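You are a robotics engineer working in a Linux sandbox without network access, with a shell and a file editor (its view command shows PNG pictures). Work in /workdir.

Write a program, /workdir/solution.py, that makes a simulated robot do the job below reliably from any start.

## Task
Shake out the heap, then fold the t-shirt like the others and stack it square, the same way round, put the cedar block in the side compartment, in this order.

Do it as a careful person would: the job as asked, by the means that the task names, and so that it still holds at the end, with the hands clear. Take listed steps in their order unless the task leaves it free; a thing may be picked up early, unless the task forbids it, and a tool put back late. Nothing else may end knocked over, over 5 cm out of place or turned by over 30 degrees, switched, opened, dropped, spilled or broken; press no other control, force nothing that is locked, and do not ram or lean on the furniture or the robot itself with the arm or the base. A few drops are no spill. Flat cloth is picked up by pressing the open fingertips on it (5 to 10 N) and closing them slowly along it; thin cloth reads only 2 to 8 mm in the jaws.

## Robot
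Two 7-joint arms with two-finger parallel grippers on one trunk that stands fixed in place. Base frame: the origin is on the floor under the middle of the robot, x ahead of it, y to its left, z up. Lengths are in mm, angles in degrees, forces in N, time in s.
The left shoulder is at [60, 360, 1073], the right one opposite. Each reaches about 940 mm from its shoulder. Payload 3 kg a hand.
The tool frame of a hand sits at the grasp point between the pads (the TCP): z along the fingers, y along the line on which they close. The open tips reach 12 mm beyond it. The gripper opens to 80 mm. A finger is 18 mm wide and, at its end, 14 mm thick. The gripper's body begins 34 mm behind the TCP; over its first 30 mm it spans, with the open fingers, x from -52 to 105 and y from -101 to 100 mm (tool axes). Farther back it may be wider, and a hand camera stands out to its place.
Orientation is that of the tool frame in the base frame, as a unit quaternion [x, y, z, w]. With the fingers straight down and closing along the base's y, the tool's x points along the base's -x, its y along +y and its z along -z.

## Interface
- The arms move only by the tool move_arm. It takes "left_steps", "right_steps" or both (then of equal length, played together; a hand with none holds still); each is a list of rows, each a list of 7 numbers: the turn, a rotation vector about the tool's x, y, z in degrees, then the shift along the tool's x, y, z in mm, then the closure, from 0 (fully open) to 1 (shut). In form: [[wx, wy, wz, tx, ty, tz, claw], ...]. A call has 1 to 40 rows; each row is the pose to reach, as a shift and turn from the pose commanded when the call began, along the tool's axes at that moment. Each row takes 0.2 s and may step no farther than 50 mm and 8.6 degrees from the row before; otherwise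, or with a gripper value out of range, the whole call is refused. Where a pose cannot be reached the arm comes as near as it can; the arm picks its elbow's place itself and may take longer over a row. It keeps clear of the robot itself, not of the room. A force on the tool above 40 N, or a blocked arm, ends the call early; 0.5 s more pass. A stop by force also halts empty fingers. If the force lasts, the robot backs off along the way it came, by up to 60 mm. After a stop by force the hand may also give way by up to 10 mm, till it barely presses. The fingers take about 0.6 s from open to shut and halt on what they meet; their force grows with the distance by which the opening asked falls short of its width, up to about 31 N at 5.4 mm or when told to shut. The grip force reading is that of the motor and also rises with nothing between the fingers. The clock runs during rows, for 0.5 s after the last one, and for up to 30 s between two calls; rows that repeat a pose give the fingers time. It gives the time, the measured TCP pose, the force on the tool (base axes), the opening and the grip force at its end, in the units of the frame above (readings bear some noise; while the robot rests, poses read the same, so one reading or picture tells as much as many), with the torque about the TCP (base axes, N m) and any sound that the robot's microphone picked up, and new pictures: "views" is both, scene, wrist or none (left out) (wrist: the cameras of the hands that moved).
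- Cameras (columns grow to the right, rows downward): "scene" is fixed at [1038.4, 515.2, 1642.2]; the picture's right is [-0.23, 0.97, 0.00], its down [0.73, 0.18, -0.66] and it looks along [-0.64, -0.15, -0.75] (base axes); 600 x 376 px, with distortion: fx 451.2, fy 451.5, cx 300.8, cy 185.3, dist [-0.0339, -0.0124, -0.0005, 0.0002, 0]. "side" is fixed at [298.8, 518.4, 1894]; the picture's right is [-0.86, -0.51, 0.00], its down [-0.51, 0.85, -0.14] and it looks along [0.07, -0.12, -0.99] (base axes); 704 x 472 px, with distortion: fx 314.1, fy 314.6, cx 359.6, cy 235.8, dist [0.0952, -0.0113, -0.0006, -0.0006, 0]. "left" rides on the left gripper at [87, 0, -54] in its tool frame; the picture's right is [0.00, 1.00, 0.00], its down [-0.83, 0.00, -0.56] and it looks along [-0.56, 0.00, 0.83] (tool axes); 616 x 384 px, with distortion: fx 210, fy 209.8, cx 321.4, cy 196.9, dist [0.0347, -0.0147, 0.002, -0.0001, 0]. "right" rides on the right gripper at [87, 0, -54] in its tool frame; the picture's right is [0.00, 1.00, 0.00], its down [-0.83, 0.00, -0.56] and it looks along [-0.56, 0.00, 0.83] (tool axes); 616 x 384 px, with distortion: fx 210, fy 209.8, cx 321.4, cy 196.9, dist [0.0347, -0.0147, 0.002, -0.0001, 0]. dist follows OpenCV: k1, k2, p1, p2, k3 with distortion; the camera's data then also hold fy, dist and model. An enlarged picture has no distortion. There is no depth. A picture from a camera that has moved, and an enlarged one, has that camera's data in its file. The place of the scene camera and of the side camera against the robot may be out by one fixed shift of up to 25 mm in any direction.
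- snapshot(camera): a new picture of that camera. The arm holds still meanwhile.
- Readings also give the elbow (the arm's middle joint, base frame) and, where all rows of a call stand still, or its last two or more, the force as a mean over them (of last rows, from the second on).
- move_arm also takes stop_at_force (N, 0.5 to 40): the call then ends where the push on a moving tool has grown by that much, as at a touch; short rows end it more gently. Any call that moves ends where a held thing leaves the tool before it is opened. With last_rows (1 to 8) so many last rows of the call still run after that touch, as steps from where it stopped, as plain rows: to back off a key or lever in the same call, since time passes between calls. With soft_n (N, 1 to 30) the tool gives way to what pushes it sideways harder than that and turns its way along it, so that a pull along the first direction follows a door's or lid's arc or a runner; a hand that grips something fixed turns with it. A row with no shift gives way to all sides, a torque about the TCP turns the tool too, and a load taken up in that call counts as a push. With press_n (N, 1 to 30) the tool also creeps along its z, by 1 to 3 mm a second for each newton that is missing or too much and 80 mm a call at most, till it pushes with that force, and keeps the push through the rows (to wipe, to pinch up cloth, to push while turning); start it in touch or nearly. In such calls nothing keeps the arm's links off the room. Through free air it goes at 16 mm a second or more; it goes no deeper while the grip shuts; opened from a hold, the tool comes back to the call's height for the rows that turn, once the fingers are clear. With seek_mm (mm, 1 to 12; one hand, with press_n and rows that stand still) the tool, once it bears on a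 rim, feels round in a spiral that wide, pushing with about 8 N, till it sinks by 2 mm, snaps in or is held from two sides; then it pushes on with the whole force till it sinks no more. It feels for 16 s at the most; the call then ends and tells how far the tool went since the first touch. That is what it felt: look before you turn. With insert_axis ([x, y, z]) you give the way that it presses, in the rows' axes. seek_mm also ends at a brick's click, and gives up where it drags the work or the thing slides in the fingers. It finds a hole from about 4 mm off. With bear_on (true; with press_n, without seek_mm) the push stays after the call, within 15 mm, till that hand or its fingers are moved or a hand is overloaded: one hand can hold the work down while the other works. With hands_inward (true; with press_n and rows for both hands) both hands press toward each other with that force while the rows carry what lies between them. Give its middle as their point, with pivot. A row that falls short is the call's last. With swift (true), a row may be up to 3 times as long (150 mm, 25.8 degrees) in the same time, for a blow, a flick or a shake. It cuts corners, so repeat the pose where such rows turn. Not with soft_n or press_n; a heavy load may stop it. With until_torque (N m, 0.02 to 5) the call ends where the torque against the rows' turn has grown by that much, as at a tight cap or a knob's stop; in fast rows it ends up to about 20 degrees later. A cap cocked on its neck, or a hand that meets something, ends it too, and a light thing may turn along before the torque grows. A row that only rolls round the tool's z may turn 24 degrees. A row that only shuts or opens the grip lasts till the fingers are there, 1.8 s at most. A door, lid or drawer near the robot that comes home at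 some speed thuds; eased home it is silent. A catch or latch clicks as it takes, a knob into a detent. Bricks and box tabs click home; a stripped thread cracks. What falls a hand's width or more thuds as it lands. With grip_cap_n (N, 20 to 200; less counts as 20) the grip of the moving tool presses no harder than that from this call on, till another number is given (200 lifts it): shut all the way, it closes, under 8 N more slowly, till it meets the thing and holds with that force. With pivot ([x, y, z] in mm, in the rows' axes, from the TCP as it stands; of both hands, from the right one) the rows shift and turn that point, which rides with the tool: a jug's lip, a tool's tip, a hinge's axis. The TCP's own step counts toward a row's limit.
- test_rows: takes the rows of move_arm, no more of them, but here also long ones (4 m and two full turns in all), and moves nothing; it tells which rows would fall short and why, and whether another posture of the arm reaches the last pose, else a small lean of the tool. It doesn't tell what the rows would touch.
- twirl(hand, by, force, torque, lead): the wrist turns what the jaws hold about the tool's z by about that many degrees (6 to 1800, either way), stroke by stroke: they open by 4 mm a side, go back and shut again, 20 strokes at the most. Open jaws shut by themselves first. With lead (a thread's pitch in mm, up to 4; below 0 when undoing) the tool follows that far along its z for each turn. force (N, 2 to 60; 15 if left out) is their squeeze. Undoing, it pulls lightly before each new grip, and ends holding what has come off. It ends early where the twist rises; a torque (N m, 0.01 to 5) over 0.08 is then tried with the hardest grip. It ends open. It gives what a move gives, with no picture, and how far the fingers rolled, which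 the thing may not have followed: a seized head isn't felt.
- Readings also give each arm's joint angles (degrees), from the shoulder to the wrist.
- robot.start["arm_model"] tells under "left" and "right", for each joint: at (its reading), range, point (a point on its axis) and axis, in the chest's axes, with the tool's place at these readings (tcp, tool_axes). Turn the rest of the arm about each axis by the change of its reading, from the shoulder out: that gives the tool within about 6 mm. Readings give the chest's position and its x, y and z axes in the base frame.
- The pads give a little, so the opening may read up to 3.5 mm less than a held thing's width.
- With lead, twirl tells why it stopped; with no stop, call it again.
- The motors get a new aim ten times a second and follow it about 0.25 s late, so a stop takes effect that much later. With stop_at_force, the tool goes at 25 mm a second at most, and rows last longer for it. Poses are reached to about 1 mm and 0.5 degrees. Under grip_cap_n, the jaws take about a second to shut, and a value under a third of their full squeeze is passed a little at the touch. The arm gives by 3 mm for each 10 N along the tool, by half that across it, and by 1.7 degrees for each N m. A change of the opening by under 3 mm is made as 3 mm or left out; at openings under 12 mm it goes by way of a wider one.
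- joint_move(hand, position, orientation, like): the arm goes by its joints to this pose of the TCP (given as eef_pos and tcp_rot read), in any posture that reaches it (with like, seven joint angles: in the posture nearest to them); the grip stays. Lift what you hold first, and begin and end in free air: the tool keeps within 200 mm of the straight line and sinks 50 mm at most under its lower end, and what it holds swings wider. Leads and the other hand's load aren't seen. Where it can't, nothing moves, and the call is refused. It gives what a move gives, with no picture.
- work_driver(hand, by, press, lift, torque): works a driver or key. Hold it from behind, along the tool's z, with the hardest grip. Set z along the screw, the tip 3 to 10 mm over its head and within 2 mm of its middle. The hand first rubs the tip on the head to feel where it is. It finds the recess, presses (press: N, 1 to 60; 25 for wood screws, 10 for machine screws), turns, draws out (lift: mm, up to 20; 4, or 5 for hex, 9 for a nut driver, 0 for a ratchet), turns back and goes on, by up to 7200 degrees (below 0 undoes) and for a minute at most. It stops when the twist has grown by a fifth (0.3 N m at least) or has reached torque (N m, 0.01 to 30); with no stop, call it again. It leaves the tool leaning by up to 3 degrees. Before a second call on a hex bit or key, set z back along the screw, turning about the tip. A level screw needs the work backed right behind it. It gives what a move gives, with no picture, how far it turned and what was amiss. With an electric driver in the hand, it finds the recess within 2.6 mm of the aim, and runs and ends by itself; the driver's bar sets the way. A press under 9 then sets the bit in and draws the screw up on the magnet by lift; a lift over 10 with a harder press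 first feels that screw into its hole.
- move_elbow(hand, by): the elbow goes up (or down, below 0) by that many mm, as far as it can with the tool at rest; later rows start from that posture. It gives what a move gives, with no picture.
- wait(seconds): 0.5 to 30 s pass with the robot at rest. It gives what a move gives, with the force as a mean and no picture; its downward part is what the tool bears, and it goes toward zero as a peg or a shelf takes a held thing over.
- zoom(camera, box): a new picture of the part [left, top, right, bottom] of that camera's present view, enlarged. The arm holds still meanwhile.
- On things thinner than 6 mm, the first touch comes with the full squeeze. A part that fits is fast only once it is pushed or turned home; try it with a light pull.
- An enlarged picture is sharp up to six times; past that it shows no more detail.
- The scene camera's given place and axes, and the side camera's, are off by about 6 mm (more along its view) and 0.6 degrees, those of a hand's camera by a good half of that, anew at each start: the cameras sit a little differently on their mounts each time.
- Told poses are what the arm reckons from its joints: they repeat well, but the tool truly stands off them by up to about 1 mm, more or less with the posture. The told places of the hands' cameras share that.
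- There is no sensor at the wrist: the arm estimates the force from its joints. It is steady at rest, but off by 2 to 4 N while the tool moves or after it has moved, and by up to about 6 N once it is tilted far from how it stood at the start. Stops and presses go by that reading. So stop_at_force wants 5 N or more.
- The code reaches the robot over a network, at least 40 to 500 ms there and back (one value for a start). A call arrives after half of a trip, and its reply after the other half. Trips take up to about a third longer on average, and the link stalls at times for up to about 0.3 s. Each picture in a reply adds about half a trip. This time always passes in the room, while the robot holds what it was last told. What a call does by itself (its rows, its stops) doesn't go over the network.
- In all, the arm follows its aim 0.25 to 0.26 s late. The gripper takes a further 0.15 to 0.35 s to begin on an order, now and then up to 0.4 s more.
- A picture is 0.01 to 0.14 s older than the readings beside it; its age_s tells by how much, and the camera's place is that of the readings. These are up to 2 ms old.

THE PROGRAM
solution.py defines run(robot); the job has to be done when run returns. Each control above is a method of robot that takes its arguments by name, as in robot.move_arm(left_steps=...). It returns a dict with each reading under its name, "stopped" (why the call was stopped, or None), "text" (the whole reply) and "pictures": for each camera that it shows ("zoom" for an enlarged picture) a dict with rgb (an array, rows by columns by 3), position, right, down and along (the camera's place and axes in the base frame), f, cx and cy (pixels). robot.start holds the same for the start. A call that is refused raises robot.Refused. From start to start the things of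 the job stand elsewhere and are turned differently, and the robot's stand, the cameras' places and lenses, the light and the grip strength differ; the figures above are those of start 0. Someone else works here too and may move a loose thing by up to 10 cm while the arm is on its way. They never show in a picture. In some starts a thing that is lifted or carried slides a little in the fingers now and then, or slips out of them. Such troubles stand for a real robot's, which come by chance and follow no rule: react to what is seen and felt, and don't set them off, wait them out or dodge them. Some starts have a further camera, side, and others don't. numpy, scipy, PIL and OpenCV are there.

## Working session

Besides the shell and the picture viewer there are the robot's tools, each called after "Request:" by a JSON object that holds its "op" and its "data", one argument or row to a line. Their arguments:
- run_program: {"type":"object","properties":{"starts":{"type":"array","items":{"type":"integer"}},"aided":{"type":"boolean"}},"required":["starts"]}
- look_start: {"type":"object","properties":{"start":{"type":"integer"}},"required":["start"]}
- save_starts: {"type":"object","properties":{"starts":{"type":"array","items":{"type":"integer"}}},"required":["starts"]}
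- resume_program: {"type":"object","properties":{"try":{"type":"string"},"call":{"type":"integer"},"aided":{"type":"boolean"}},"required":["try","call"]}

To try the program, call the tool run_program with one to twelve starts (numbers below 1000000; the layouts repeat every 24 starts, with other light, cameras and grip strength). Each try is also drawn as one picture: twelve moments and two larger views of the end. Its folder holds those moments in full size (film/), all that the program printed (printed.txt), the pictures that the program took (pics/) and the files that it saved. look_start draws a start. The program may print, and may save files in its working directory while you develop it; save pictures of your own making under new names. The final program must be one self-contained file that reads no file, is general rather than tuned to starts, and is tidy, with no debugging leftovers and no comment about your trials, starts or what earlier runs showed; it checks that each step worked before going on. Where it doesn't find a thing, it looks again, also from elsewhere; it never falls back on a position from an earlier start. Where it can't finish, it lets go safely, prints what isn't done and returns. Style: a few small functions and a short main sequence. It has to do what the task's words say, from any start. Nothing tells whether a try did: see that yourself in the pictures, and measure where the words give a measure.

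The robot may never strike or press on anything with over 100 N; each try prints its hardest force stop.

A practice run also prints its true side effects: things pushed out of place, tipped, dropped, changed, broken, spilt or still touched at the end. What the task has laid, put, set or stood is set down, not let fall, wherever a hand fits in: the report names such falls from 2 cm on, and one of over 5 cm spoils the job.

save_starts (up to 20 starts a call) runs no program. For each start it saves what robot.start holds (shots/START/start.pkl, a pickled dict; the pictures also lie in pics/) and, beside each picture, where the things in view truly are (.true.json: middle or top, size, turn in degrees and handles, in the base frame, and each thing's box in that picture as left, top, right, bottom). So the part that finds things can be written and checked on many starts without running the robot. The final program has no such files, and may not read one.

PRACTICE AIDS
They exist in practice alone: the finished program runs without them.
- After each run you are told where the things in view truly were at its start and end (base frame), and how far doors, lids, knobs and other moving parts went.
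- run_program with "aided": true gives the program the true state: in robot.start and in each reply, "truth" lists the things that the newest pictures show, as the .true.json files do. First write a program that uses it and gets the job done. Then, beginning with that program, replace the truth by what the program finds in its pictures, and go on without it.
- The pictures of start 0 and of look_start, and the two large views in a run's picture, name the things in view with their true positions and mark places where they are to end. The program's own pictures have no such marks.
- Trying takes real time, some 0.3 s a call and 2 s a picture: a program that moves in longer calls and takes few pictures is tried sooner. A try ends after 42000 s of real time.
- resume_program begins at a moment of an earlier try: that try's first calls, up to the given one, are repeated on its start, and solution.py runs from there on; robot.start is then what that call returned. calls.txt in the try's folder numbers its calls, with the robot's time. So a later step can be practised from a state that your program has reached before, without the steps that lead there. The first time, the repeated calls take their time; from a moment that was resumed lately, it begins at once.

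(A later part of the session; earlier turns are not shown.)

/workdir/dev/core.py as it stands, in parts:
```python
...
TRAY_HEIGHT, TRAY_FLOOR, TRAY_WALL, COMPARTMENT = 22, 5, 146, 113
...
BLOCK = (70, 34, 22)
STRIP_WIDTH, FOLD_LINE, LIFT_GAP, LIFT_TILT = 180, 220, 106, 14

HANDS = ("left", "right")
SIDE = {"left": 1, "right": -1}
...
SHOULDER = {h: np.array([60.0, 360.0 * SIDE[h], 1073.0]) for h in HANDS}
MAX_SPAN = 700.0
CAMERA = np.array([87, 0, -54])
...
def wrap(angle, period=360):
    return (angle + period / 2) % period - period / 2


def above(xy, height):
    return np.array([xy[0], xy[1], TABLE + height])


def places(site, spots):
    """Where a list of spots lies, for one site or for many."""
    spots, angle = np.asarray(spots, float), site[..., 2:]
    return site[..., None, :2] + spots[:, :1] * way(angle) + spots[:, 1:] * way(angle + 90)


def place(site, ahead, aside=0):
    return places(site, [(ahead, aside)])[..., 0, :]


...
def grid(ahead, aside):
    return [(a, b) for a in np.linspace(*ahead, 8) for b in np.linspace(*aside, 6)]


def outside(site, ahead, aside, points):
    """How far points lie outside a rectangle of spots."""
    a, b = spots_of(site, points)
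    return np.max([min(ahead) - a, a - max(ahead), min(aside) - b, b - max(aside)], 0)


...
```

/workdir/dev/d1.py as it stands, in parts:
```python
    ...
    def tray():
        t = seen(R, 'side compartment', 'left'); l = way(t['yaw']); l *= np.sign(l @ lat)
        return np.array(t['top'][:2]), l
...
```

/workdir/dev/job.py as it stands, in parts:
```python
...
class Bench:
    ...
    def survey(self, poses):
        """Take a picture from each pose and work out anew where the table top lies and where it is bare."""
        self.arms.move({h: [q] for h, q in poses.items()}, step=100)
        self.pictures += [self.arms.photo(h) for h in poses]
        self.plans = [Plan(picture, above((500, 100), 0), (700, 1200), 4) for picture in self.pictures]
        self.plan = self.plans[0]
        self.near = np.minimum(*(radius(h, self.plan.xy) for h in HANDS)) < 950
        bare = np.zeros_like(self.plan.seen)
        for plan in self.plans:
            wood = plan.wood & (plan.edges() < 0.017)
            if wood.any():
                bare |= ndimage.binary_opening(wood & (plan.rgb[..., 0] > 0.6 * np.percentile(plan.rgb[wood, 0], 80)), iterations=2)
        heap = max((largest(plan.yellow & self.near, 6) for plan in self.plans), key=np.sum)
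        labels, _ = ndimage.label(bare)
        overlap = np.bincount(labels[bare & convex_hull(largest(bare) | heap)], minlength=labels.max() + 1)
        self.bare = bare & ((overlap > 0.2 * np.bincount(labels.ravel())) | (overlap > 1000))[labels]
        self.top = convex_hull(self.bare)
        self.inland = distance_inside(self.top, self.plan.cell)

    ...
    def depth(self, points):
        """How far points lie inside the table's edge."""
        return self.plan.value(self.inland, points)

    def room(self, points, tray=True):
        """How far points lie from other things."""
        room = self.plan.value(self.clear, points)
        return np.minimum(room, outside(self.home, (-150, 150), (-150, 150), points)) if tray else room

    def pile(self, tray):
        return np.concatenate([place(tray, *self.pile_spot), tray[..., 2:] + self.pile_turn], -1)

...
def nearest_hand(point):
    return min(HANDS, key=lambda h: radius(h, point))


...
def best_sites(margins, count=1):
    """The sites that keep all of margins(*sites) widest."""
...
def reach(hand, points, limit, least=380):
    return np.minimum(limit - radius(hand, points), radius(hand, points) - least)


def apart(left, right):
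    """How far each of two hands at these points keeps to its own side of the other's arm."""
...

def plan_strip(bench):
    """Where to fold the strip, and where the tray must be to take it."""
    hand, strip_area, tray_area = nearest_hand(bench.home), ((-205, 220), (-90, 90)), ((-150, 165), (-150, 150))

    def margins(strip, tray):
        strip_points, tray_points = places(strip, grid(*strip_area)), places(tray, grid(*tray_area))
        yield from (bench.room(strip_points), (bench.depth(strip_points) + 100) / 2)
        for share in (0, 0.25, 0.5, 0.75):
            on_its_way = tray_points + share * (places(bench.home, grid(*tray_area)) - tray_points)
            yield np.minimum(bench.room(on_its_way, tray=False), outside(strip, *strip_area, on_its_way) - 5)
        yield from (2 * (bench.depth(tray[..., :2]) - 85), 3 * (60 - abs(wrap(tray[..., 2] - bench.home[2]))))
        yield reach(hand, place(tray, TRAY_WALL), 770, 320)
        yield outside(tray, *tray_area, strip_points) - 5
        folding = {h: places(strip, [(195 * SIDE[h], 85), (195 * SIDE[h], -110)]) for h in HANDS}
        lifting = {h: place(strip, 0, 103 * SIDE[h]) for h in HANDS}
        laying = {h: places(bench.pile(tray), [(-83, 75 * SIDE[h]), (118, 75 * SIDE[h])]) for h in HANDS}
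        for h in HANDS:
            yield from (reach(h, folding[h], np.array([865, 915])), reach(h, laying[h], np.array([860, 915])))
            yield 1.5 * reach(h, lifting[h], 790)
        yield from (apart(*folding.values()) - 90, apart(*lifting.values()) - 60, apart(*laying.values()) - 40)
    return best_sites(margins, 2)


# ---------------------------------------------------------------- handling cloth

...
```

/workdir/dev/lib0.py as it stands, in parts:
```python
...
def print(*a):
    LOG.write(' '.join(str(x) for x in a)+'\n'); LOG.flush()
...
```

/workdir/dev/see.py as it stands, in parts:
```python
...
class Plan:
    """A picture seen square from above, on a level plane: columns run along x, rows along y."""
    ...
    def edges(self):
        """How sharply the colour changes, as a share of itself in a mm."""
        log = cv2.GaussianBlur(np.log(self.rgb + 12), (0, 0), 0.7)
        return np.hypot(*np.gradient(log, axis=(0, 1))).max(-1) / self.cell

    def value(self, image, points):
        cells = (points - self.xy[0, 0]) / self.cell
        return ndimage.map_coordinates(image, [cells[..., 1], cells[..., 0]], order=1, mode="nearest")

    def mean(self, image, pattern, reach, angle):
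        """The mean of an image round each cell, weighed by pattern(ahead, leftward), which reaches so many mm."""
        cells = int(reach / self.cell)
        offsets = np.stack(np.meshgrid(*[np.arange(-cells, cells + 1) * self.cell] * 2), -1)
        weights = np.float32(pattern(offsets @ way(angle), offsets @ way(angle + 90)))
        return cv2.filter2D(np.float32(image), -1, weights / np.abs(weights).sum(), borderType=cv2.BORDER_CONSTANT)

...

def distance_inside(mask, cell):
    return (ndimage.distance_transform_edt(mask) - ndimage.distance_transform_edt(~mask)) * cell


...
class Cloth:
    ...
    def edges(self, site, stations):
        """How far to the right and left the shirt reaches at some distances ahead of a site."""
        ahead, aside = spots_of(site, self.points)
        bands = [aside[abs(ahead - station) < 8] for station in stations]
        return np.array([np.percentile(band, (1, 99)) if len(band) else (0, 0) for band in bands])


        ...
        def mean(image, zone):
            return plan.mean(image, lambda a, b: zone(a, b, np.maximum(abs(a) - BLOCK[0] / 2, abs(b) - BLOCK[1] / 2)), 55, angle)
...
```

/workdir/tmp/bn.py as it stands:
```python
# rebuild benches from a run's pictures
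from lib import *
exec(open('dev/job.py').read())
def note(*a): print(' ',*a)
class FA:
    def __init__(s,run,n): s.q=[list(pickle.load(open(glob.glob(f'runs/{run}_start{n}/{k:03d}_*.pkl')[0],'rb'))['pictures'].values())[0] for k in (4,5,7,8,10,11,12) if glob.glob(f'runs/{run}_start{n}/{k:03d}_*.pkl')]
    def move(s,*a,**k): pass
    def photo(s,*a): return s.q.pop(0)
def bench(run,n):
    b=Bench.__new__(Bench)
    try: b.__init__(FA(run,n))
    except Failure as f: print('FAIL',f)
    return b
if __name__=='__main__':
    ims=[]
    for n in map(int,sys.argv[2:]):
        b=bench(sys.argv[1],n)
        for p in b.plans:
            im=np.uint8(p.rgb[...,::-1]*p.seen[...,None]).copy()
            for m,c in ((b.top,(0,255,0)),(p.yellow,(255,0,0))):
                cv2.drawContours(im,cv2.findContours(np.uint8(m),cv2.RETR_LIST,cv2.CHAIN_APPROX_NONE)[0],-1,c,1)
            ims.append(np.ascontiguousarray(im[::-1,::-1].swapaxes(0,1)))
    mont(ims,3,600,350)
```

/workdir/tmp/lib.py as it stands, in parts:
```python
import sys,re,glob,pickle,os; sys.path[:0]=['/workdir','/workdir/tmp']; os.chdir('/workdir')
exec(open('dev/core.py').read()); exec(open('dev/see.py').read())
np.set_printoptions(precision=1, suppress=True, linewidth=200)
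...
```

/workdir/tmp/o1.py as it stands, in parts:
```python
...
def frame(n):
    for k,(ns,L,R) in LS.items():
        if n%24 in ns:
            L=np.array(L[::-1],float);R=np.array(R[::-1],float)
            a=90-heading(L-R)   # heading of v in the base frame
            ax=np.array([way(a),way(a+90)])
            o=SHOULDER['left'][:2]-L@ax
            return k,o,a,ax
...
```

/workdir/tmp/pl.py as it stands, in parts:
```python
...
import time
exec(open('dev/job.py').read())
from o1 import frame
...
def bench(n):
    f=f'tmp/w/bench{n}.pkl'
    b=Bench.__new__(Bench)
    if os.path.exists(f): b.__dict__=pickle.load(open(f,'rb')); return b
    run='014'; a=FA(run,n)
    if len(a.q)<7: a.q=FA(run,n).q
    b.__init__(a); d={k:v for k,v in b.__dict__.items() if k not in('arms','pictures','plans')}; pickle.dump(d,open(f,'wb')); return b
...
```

View /workdir/tmp/a.png

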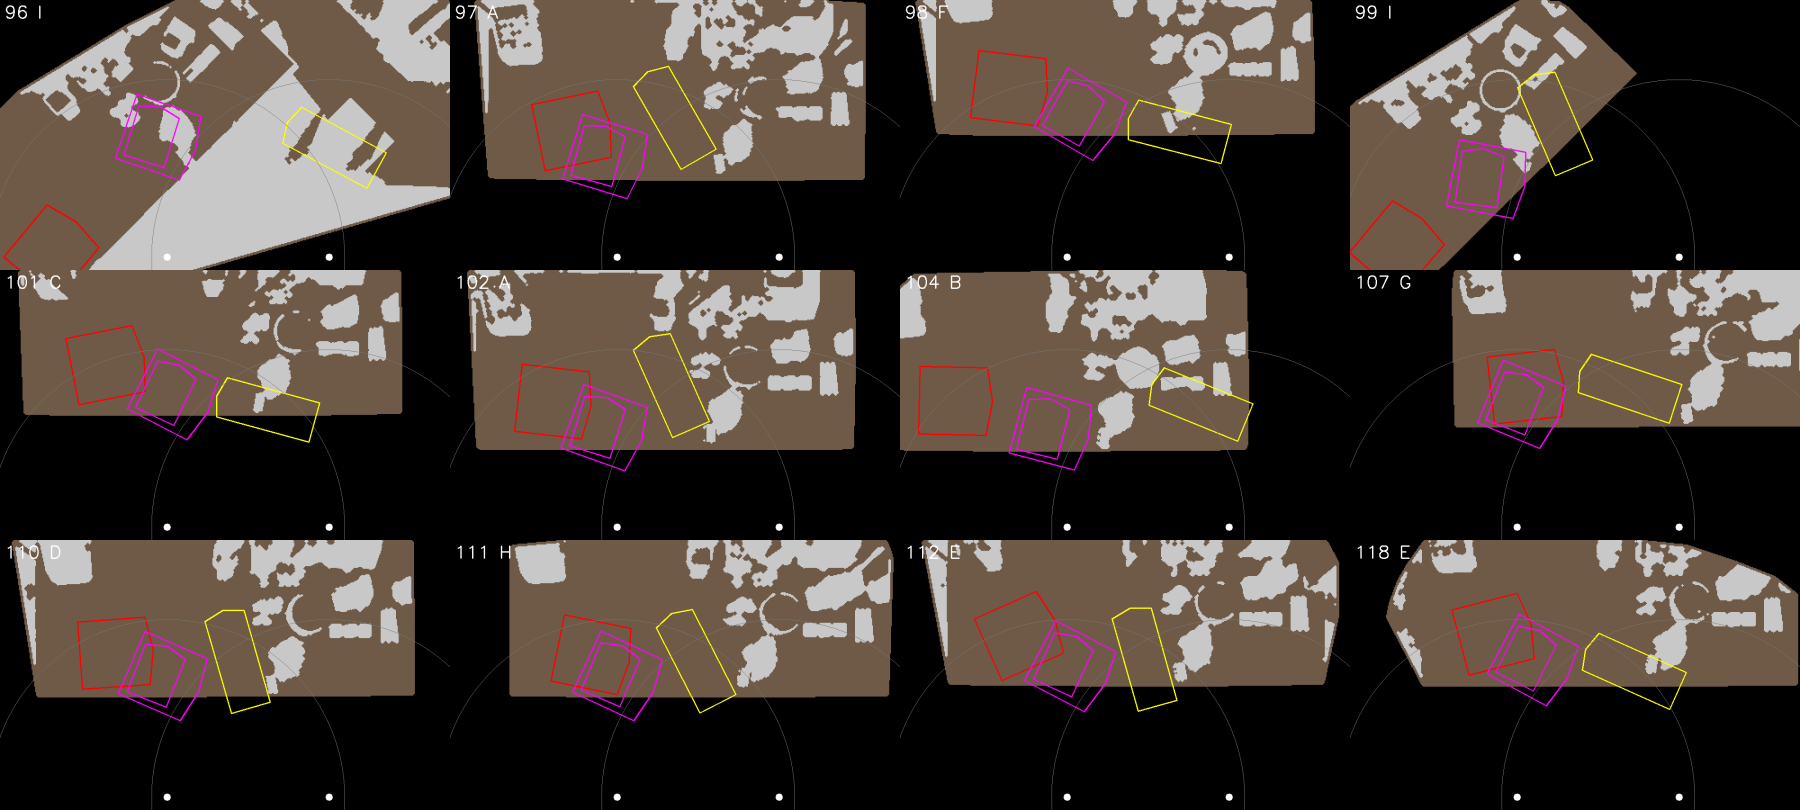

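```bash
cd /workdir && python3 tmp/bn.py 014 96
```

```text
  blocks (0.58, array([509., 282.,  40.])) (0.3, array([ 845., -236.,   40.])) (0.19, array([201., 492., 140.])) (0.27, array([873., 149.,  80.])) (0.11, array([278. , 845.5,  50. ])) (0.28, array([ 845., -236.,   40.]))
  bench [ 82.2 875.3 320.5] [ 54.5 887.6 412.4] [780.9 123.6] [509. 282.  40.]
```

View /workdir/tmp/a.png

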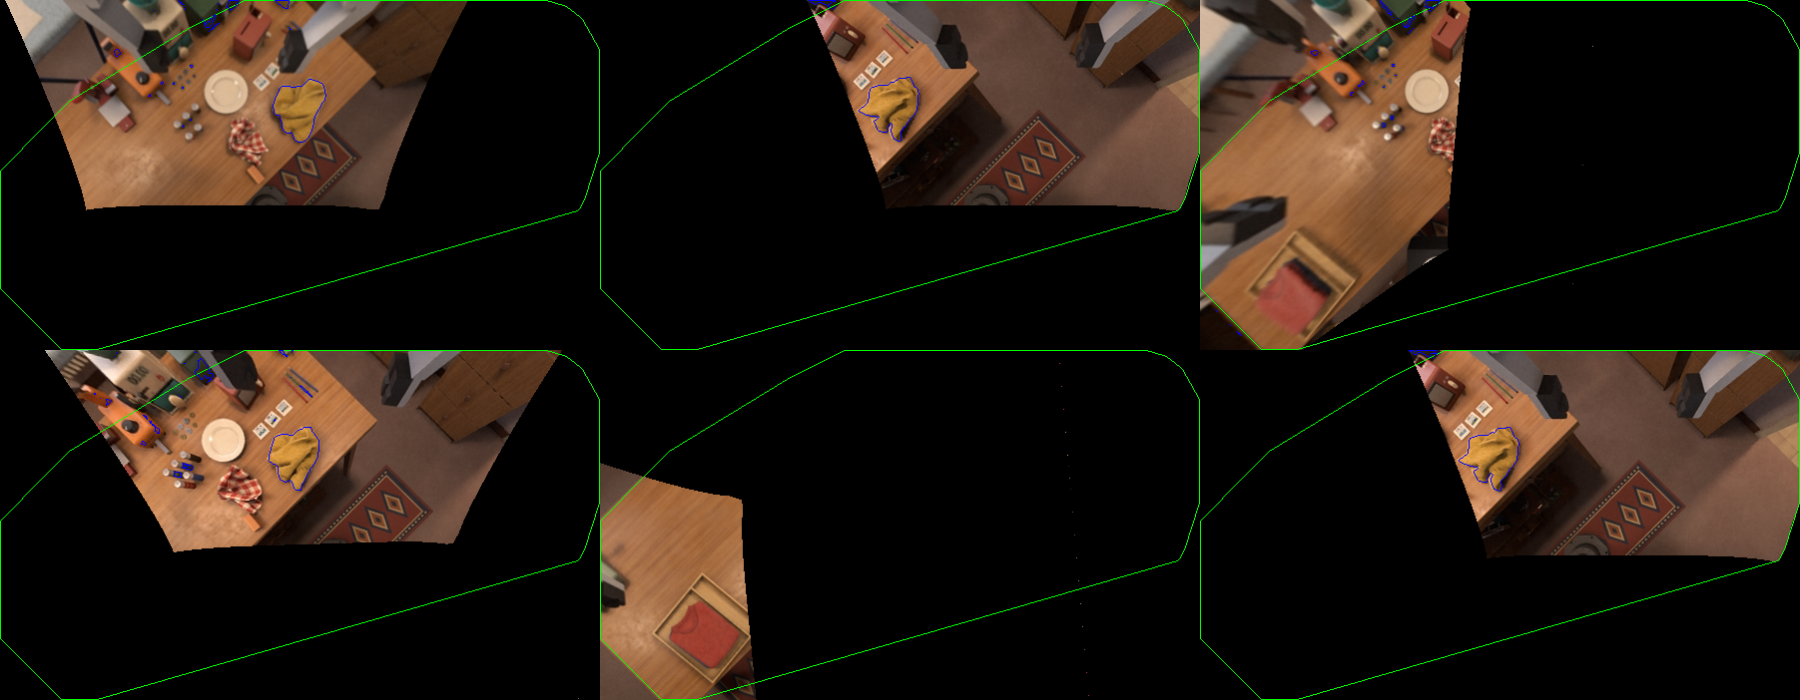

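```bash
cd /workdir && cat tmp/o1.py | head -30; cat > tmp/tb.py <<'E'
from lib import *
from o1 import frame
from bn import FA
for n in (96,97,98,99,101,102,104,107,110,111,112,118):
    k,o,a,ax=frame(n); q=FA('014',n).q[:6]
    for i,pic in enumerate(q):
        plan=Plan(pic,above((500,100),0),(700,1200),4)
        uv=((plan.xy-o)@ax.T)[...,::-1]
        on=(abs(uv[...,0])<730)&(uv[...,1]>-10)
        wood=plan.wood&(plan.edges()<0.017)
        if not wood.any(): continue
        w=ndimage.binary_opening(wood&(plan.rgb[...,0]>0.6*np.percentile(plan.rgb[wood,0],80)),iterations=2)
        lab,m=ndimage.label(w); s=[]
        for j in range(1,m+1):
            M=lab==j
            if M.sum()>700: s.append(f'{"T" if on[M].mean()>.9 else "F" if on[M].mean()<.3 else "M%.1f"%on[M].mean()}{M.sum()//100}:{np.int32(np.median(plan.rgb[M],0))}')
        print(n,k,i,*s)
E
python3 tmp/tb.py
```

```text
import sys; sys.path[:0]=['dev','tmp']
exec(open("/workdir/dev/core.py").read())
import pickle,glob,json
#
from mont import mont
# table frame per class: origin, angle of v axis
LS={'A':([1,19,6],(360,-340),(-360,-340)),'B':([8,13,21],(60,-340),(-660,-340)),'C':([5,9,17,18],(310,-490),(-410,-490)),'D':([14],(360,-440),(-360,-440)),
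'E':([4,7,10,16,22],(410,-490),(-310,-490)),'F':([2,23],(360,-540),(-360,-540)),'G':([11,12],(660,-440),(-60,-440)),'H':([15,20],(460,-440),(-260,-440)),'I':([0,3],(301,-155),(-161,-706))}
def frame(n):
    for k,(ns,L,R) in LS.items():
        if n%24 in ns:
            L=np.array(L[::-1],float);R=np.array(R[::-1],float)
            a=90-heading(L-R)   # heading of v in the base frame
            ax=np.array([way(a),way(a+90)])
            o=SHOULDER['left'][:2]-L@ax
            return k,o,a,ax
if __name__=='__main__':
    ims=[]
    for n in (1,8,5,2,0,11):
        s=pickle.load(open(f'shots/{n}/start.pkl','rb')); k,o,a,ax=frame(n)
        c=above(o+np.array([250,50])@ax,0)
        out=None
        for cam in ('side','scene'):
            p=Plan(s['pictures'][cam],c,(1800,900),3,a+90)
            if out is None: out=p.rgb*p.seen[...,None]; seen=p.seen
            else: out[~seen&p.seen]=p.rgb[~seen&p.seen]
        out=np.ascontiguousarray(out[...,::-1].astype(np.uint8))
        for h,col in(('left',(255,255,0)),('right',(0,255,0))):
            for r in(865,915): cv2.circle(out,tuple(int(x) for x in p.cells(SHOULDER[h][:2])),int(r/3),col,1)
        cv2.putText(out,f'{k} {n}',(5,20),0,.6,(255,255,255),2)
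96 I 0 F7:[103  76  61] F9:[126 112 102] T247:[154 100  61] T12:[218 186 151] T7:[133 117 107] T7:[104  79  67]
96 I 1 F253:[97 69 57] F7:[160 121  84] F7:[95 74 62] F9:[83 50 28] T49:[171 111  70] T9:[192 130  85]
96 I 2 T332:[155 100  60] T12:[217 184 149] T7:[169 144 118] T7:[164  95  59] T8:[208 181 156]
96 I 3 F11:[120  85  68] T102:[181 115  69] T69:[195 133  89] T12:[248 210 171]
96 I 4 M0.7192:[166 109  68]
96 I 5 F264:[103  74  61] F7:[172 130  91] F10:[88 53 31] T49:[184 119  76] T8:[204 138  91]
97 A 0 T16:[166 143 120] M0.8366:[158 107  68] T12:[177 156 134] T9:[191 147 100]
97 A 1 T270:[201 144  97] T9:[245 220 196]
97 A 2 M0.7211:[170 117  77] T7:[192 147  99]
97 A 3 T353:[216 154 104]
97 A 4 M0.8268:[178 124  81] T7:[212 162 109] F7:[231 209 178] F7:[117  90  78]
97 A 5 T267:[219 157 106]
98 F 0 M0.8267:[181 129  85] T14:[183 129  83] T7:[213 168 120]
98 F 1 T97:[204 142  88] T139:[195 141  95]
98 F 2 M0.7165:[173 123  82] T7:[209 165 118]
98 F 3 T73:[202 141  87] M0.9248:[188 132  85]
98 F 4 M0.7214:[161 114  75]
98 F 5 T96:[179 124  77] T139:[171 123  82]
99 I 0 T228:[154 105  69] T12:[219 195 168] T8:[108  86  75]
99 I 1 F284:[111  85  73] F19:[92 60 36] F8:[179 163 153] F8:[98 63 37] F10:[93 60 36] T68:[206 144  97]
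99 I 2 M0.9340:[153 104  67] T12:[217 194 166] T7:[166 100  62]
99 I 3 T96:[209 142  92] T52:[210 151 108] T7:[168 133 102]
99 I 4 M0.7197:[157 110  73]
99 I 5 F277:[105  81  69] F20:[91 58 35] F8:[166 151 143] F11:[87 55 33] T70:[194 135  90]
101 C 0 M0.8301:[184 118  70] T12:[149  90  50] T12:[241 195 153] T13:[167 144 126] T8:[221 157  98] F7:[198 171 154]
101 C 1 T227:[151 103  63]
101 C 2 M0.7201:[212 136  80] T8:[250 179 113]
101 C 3 T83:[152 101  58] T9:[206 181 148] T258:[156 108  67] T7:[188 143  89]
101 C 4 M0.7234:[187 119  71]
101 C 5 T227:[152 104  64]
102 A 0 M0.8369:[146  89  53] T7:[147 112  88] T12:[162 130 105] T7:[172 118  73]
102 A 1 T255:[142  96  61] T11:[160 144 127]
102 A 2 M0.7236:[138  85  51] T7:[165 112  69] F7:[163 131 111]
102 A 3 T384:[140  95  60] T12:[202 178 154]
102 A 4 M0.7237:[157  98  60] F9:[175 152 124]
102 A 5 T254:[132  89  56] T11:[150 135 118]
104 B 0 T304:[168 133  96] T27:[155 121  88]
104 B 1 F28:[107  88  81] T123:[170 125  85] T22:[207 164 134]
104 B 2 M0.8309:[177 138  99]
104 B 3 T367:[174 130  91]
104 B 4 M0.7234:[162 128  93]
104 B 5 F28:[109  89  82] T122:[173 127  86] T22:[208 166 135]
107 G 0 M0.8277:[158 104  61] T8:[139 124 112] F9:[238 218 201]
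107 G 1 T94:[142  91  54] T10:[184 160 134] T242:[149  99  60] T8:[172 157 148]
107 G 2 M0.494:[133  87  55] F89:[106  69  50] F48:[87 55 40]
107 G 3 T295:[152 104  66] T15:[140  91  57] T12:[178 155 129] T8:[167 125  78]
107 G 4 M0.8266:[155 102  60]
107 G 5 T94:[139  89  52] T10:[181 157 131] T242:[145  97  58] T8:[169 155 147]
110 D 0 M0.8322:[157 109  68] T12:[212 189 158] T7:[191 149  97]
110 D 1 T255:[179 129  86]
110 D 2 M0.7191:[178 125  82] T8:[197 153 100]
110 D 3 T64:[178 125  77] T273:[183 132  87]
110 D 4 M0.7241:[159 111  71]
110 D 5 T255:[171 124  82]
111 H 0 M0.8318:[177 129  85]
111 H 1 T293:[172 121  79] T10:[227 206 180]
111 H 2 M0.6144:[172 127  87]
111 H 3 M0.9363:[169 119  78] T11:[224 203 176]
111 H 4 M0.8271:[157 115  77]
111 H 5 T295:[167 118  76] T11:[221 200 174]
112 E 0 T240:[206 140  92] T9:[237 179 123] F44:[176 115  72] F8:[174 154 145]
112 E 1 M0.610:[172 155 145] T96:[184 123  77] T11:[252 219 184] T149:[190 130  85]
112 E 2 M0.7161:[186 126  82] T8:[223 169 117] F13:[197 171 156]
112 E 3 M0.9342:[187 126  80] T10:[254 222 185] T7:[219 164 107]
112 E 4 M0.7230:[189 128  83]
112 E 5 M0.710:[167 150 140] T96:[178 119  74] T11:[244 213 178] T152:[183 125  82]
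118 E 0 T284:[171 118  78] T7:[209 162 111] F12:[112  88  79]
118 E 1 F20:[126 105  95] T294:[191 136  89] T9:[247 224 193]
118 E 2 M0.7119:[155 105  69] T7:[201 155 106] F14:[100  77  68] F8:[151 136 126]
118 E 3 T13:[156 104  62] M0.9313:[178 131  89] T11:[155 103  60] T11:[228 206 175] T7:[216 173 118]
118 E 4 M0.9252:[169 118  78] F8:[110  87  78]
118 E 5 F22:[126 105  95] T296:[191 137  90] T9:[249 226 194]
```

```bash
cd /workdir && python3 - <<'E'
s=open('dev/job.py').read()
old=s[s.index("        bare = np.zeros_like(self.plan.seen)"):s.index("        heap = max((largest")]
s=s.replace(old,"        bare = np.any([bare_wood(plan) for plan in self.plans], 0)\n")
open('dev/job.py','w').write(s)
s=open('dev/see.py').read()
s=s.replace('''def distance_inside(''','''def bare_wood(plan):
    """Where a picture shows bare table top: smooth wood that is brighter and warmer than the floor."""
    red, wood = plan.rgb[..., 0], plan.wood & (plan.edges() < 0.017)
    if wood.any():
        wood = ndimage.binary_opening(wood & (red > 0.6 * np.percentile(red[wood], 80)), iterations=2)
    labels, _ = ndimage.label(wood)
    size = np.bincount(labels.ravel())
    warmth = np.bincount(labels.ravel(), (wood * (red - plan.rgb[..., 2])).ravel()) / size
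    return wood & (warmth > 0.62 * warmth[size > 2000].max())[labels]


def distance_inside(''')
open('dev/see.py','w').write(s)
E
rm -f tmp/w/bench*.pkl; time python3 tmp/pl.py 96 99 104 107 112 118 
```

```text
96 I [660.1 169.8  20.9] [418.6 501.  -99.9] turn -60 over 140 [-11 -20   4  99  99  99  99  -1  13  74  64   3  99  99  -9  29  21  99  56] 2
99 I [665.7 190.9  20.8] [ 409.2  499.6 -101.1] turn -61 over 116 [-19  -8 -17  83  99  99  99  -3   1  51  63  -5  99  99  -4   5  14  99  55] 2
104 B [ 603.4 -241.4   67.9] [ 497.8  435.8 -105. ] turn -14 over 17 [-9 41 18 99 99 99 42 99 85 99 60 44 99 12 14 99 99 19 71] 2
107 G [ 674.1 -148.9   71.4] [ 606.5  341.8 -112.4] turn -29 over -19 [35 60 44 66 73 66 43 93 99 42 56 99 99 94 30 84 99 44 84] 2
112 E [664.4  14.5  15.6] [ 643.7  348.  -117.5] turn -51 over 109 [23 -5  9 75 99 99 13 26 99 25  1 99 99 99  6 99 52 99 79] 2
118 E [ 617.3 -167.4   65.8] [ 671.   292.7 -118.3] turn -43 over 101 [ 3  0 41 99 99 99 76 52 99 40 79 99 99 23 25 99 99 53 86] 2
real	1m23.887s
user	1m22.091s
sys	0m0.929s
```

View /workdir/tmp/a.png

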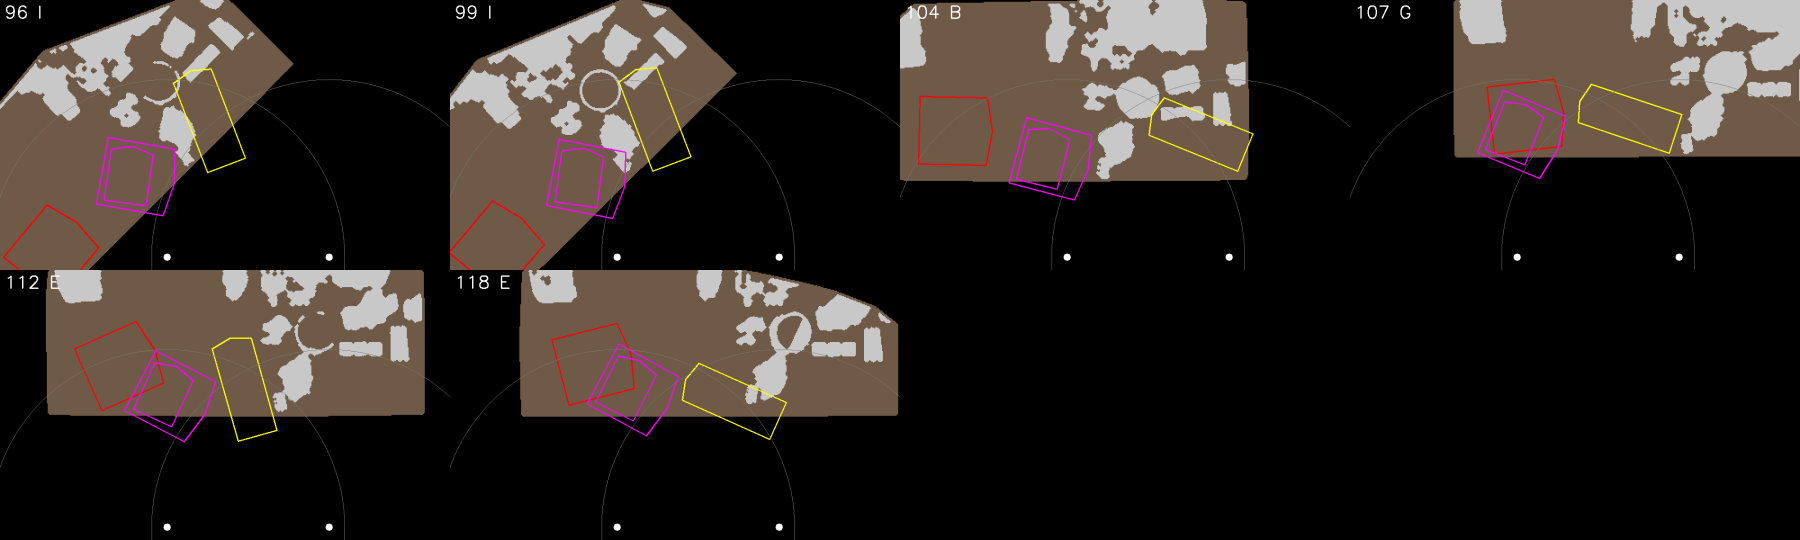

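```bash
cd /workdir && python3 - <<'E'
s=open('dev/core.py').read()
s=s.replace('''    return [(a, b) for a in np.linspace(*ahead, 8) for b in np.linspace(*aside, 6)]''','''    aheads, asides = (np.linspace(*ends, int(np.ptp(ends) / 30) + 2) for ends in (ahead, aside))
    return [(a, b) for a in aheads for b in asides]''')
open('dev/core.py','w').write(s)
s=open('dev/job.py').read()
s=s.replace('''        """How far points lie from other things."""
        room = self.plan.value(self.clear, points)
        return np.minimum(room, outside(self.home, (-150, 150), (-150, 150), points)) if tray else room
''','''        """How far points lie from other things; an overlap counts fourfold."""
        room = self.plan.value(self.clear, points)
        if tray:
            room = np.minimum(room, outside(self.home, (-150, 150), (-150, 150), points))
        return np.minimum(room, 4 * room)
''')
s=s.replace("(bench.depth(strip_points) + 100) / 2)","(bench.depth(strip_points) + 100) / 2.5)")
open('dev/job.py','w').write(s)
E
time python3 tmp/pl.py 96 97 98 99 101 102 104 107 110 111 112 118
```

```text
96 I [661.  116.6  45.2] [415.  496.1 -98.8] turn -59 over 159 [  1 -24   0  99  99  99  99   2  13  97  78  -6  99  99  -5   6  99  99  58] 5
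97 A [676.4  90.3  31.3] [ 506.9  407.4 -110.6] turn -32 over -58 [22 63 44 66 88 99 44 84 86 39 35 53 99 99 30 43 99 99 70] 4
98 F [520.8 168.6  90. ] [816.5 131.2 240.9] turn -22 over 169 [ 52 -28 -11  -1   8  18  99  99  -3  -2  -4  -4  39  99  -6  26  99  25  99] 4
99 I [660.5 109.2  45.3] [375.2 542.2 -96.2] turn -56 over 159 [  3 -24  -8  99  99  99  99  11 -18  99  77  -8  99  99 -35  12  99  99  47] 4
101 C [512.1 193.1  87.7] [ 813.5  163.4 -131.1] turn -52 over 142 [ 12 -17 -13   2  18  32  99  24  44  -1  -4  -8   8  99   4  14  99  51  83] 5
102 A [682.8 118.5  24. ] [ 501.9  418.5 -110. ] turn -14 over -59 [13 64 30 72 99 99 34 99 80 29 29 49 99 99 25 33 95 99 69] 5
104 B [ 542.7 -158.3   76.7] [ 496.   445.2 -105.3] turn -14 over -8 [-20  43  27  99  99  99  38  99  81  99  99  48  99 -23   6  99  99 -30  68] 5
107 G [ 673.5 -146.1   71.9] [ 606.8  346.5 -113.6] turn -30 over -20 [35 48 44 65 67 63 44 90 99 42 59 99 99 95 29 83 99 42 81] 5
110 D [660.8  44.8  15.3] [ 594.8  375.9 -113.7] turn -28 over 69 [10 13 19 74 99 99 20 97 99 21 17 99 99 99 14 99 26 99 78] 5
111 H [647.    5.5  17. ] [ 601.6  358.2 -114.2] turn -13 over 79 [59  8 33 56 79 99 33 99 99 31 14 99 99 98 23 99 62 99 79] 5
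112 E [663.5  15.4  14.2] [ 643.2  349.3 -117.7] turn -52 over 109 [26 -4 11 79 99 99 12 25 99 16  2 99 99 99  5 99 35 99 79] 5
118 E [674.1 -38.9  39.3] [ 640.3  334.8 -122.8] turn -47 over 94 [13  3 22 20 45 77 15 38 99 23  6 99 99 99 10 99 99 99 71] 5
real	1m58.184s
user	1m51.331s
sys	0m7.117s
```

View /workdir/tmp/a.png

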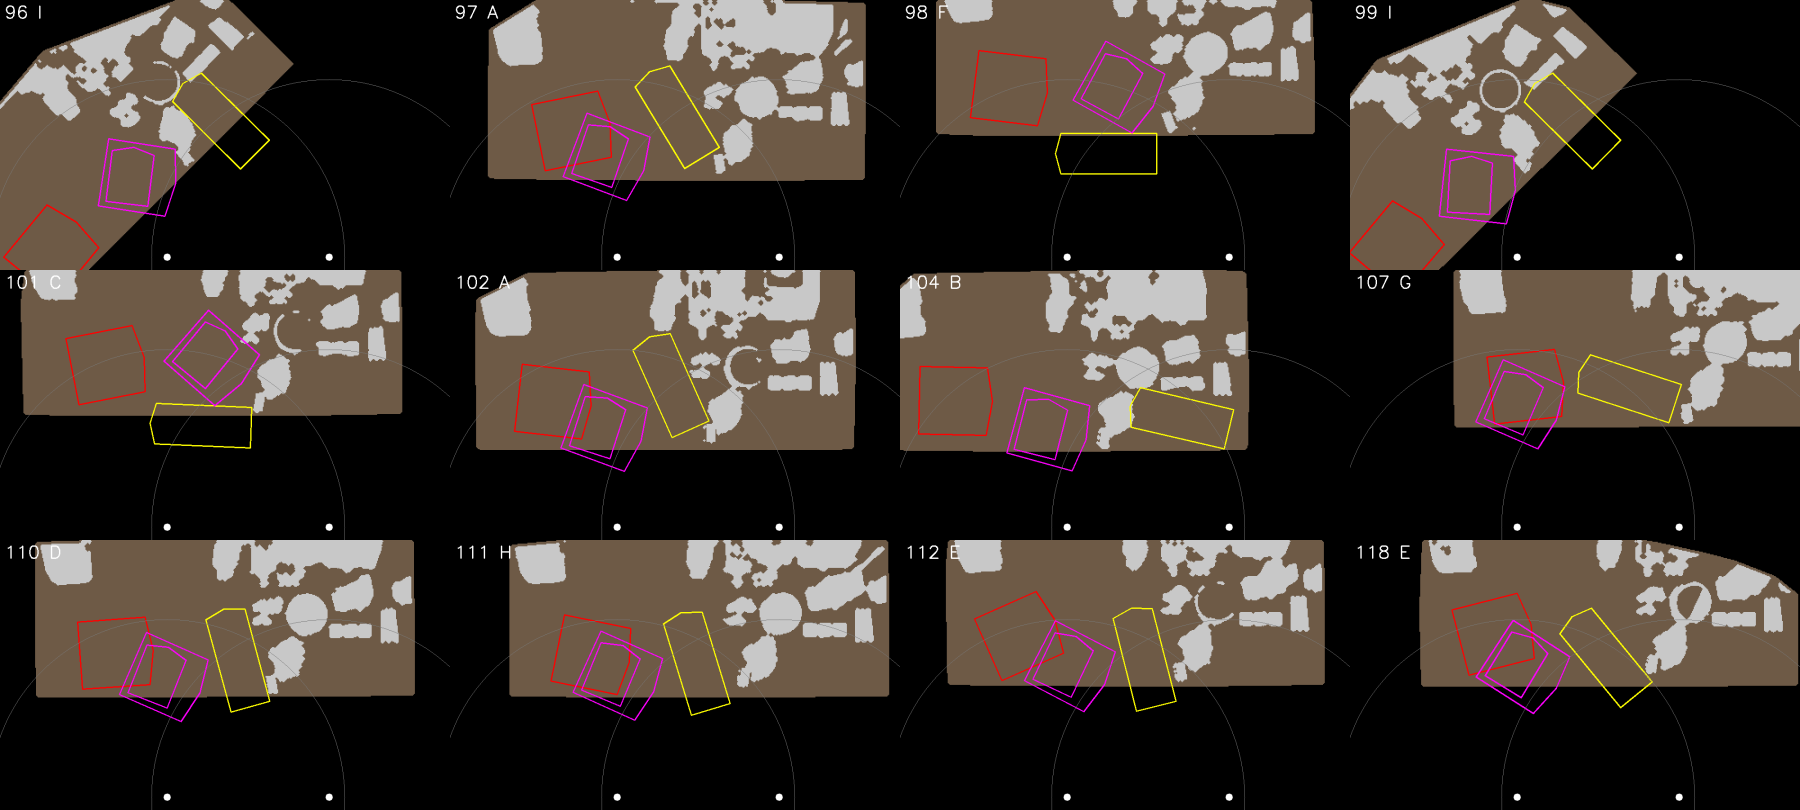

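```bash
cd /workdir && python3 - <<'E'
s=open('dev/job.py').read()
old=s[s.index("def plan_strip(bench):"):s.index("# ---------------------------------------------------------------- handling cloth")]
new='''def tray_margins(bench, tray, strip):
    """The margins of a site for the tray: a free way there, firm support, and the pile within reach of both hands."""
    points = places(tray, grid(*TRAY_AREA))
    for share in (0, 0.25, 0.5, 0.75):
        on_its_way = points + share * (places(bench.home, grid(*TRAY_AREA)) - points)
        yield np.minimum(bench.room(on_its_way, tray=False), 2 * outside(strip, *STRIP_AREA, on_its_way))
    yield 2 * outside(tray, *TRAY_AREA, places(strip, grid(*STRIP_AREA)))
    yield from (3 * (bench.depth(tray[..., :2]) - 68), 3 * (62 - abs(wrap(tray[..., 2] - bench.home[2]))))
    yield reach(nearest_hand(bench.home), place(tray, TRAY_WALL), 780, 320)
    laying = {h: places(bench.pile(tray), [(-83, SIDE[h] * LIFT_GAP / 2), (118, SIDE[h] * LIFT_GAP / 2)]) for h in HANDS}
    yield from (reach(h, laying[h], np.array([900, 925])) for h in HANDS)
    yield apart(*laying.values()) - 30


def plan_strip(bench):
    """Where to fold the strip, so that the tray can come near enough to take it."""
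    def margins(strip, tray):
        points = places(strip, grid(*STRIP_AREA))
        yield from (bench.room(points), (bench.depth(points) + 110) / 2.5)
        yield 2 * (bench.depth(places(strip, [(0, -55), (0, 55), (200, -55), (200, 55)])) - 25)
        folding = {h: places(strip, [(195 * SIDE[h], 85), (195 * SIDE[h], -110)]) for h in HANDS}
        lifting = {h: place(strip, 0, 103 * SIDE[h]) for h in HANDS}
        for h in HANDS:
            yield from (reach(h, folding[h], np.array([870, 922])), 1.5 * reach(h, lifting[h], 795))
        yield from (apart(*folding.values()) - 90, apart(*lifting.values()) - 60)
        yield from tray_margins(bench, tray, strip)
    return best_sites(margins, 2)


'''
s=s.replace(old,new)
open('dev/job.py','w').write(s)
s=open('dev/core.py').read()
s=s.replace("STRIP_WIDTH, FOLD_LINE, LIFT_GAP, LIFT_TILT = 180, 220, 106, 14\n","STRIP_WIDTH, FOLD_LINE, LIFT_GAP, LIFT_TILT = 180, 220, 106, 14\nSTRIP_AREA, TRAY_AREA = ((-205, 220), (-90, 90)), ((-150, 155), (-150, 150))\n")
s=s.replace("MAX_SPAN = 700.0","MAX_SPAN = 706.0")
open('dev/core.py','w').write(s)
E
time python3 tmp/pl.py 96 97 98 99 101 102 104 107 110 111 112 118
```

```text
96 I [661.  115.   45.2] [ 426.9  495.9 -102.9] turn -63 over 160 [  3 -20  46  85  99  99  15  99  99   2  99  99  99  99  99  -4  14  -4 -13  39] 6
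97 A [660.1 125.7  21.8] [ 497.3  418.1 -114.4] turn -36 over -40 [38 60 99 59 99 99 70 53 99 53 99 99 99 55 88 78 64 42 35 43] 5
98 F [685.7  30.9  13.5] [ 667.3  346.1 -125.1] turn -28 over 135 [  5 -10  99  -5  99  99  99  32  99  11  99  99  99  23  10  99  99  99  -2  45] 5
99 I [650.3 122.3  41.6] [384.2 535.8 -99.3] turn -59 over 162 [  2 -21  46  91  99  99  32  99  99 -20  99  99  99  99  99   8 -18 -18 -37  33] 6
101 C [686.6  92.7  15.5] [ 621.2  393.4 -122.1] turn -43 over 91 [ 0  8 99 19 99 99 77 18 99  4 99 99 99 18  4 57 99 99 -9 43] 4
102 A [677.2 132.2  26.7] [ 497.1  410.4 -117.5] turn -21 over -54 [18 65 99 48 99 99 30 99 99 54 99 99 99 56 87 99 58 42 41 41] 5
104 B [ 542.8 -157.9   76.7] [ 480.8  441.4 -110.4] turn -19 over -8 [-21  47  99  99  99 -23  99  99 -29  25  99  99  99  99  62  99  54  29  19  42] 5
107 G [ 685.7 -125.7   70. ] [ 591.3  333.6 -121.6] turn -38 over -27 [57 55 99 57 99 99 68 99 59 69 63 99 99 77 70 72 99 99 54 50] 5
110 D [673.8  72.5  17.7] [ 578.3  382.3 -120.9] turn -35 over 57 [25 21 99 25 99 99 99 45 99 38 99 99 99 39 31 81 99 99 24 45] 5
111 H [680.6  50.7  33.4] [ 583.7  364.9 -121.6] turn -20 over 44 [39 26 99 28 99 99 66 99 99 48 58 67 76 49 47 99 99 99 33 46] 4
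112 E [668.6  28.8  15.5] [ 630.9  349.2 -122.2] turn -56 over 105 [34  2 99 11 99 99 99 44 99 27 99 99 99 39 33 17 99 99 13 50] 4
118 E [684.5  -1.4  39.2] [ 629.   342.9 -124.3] turn -49 over 83 [35 11 99 17 99 99 77 99 99 48 40 69 99 49 39 40 99 99 25 47] 5
real	0m59.339s
user	0m51.652s
sys	0m7.669s
```

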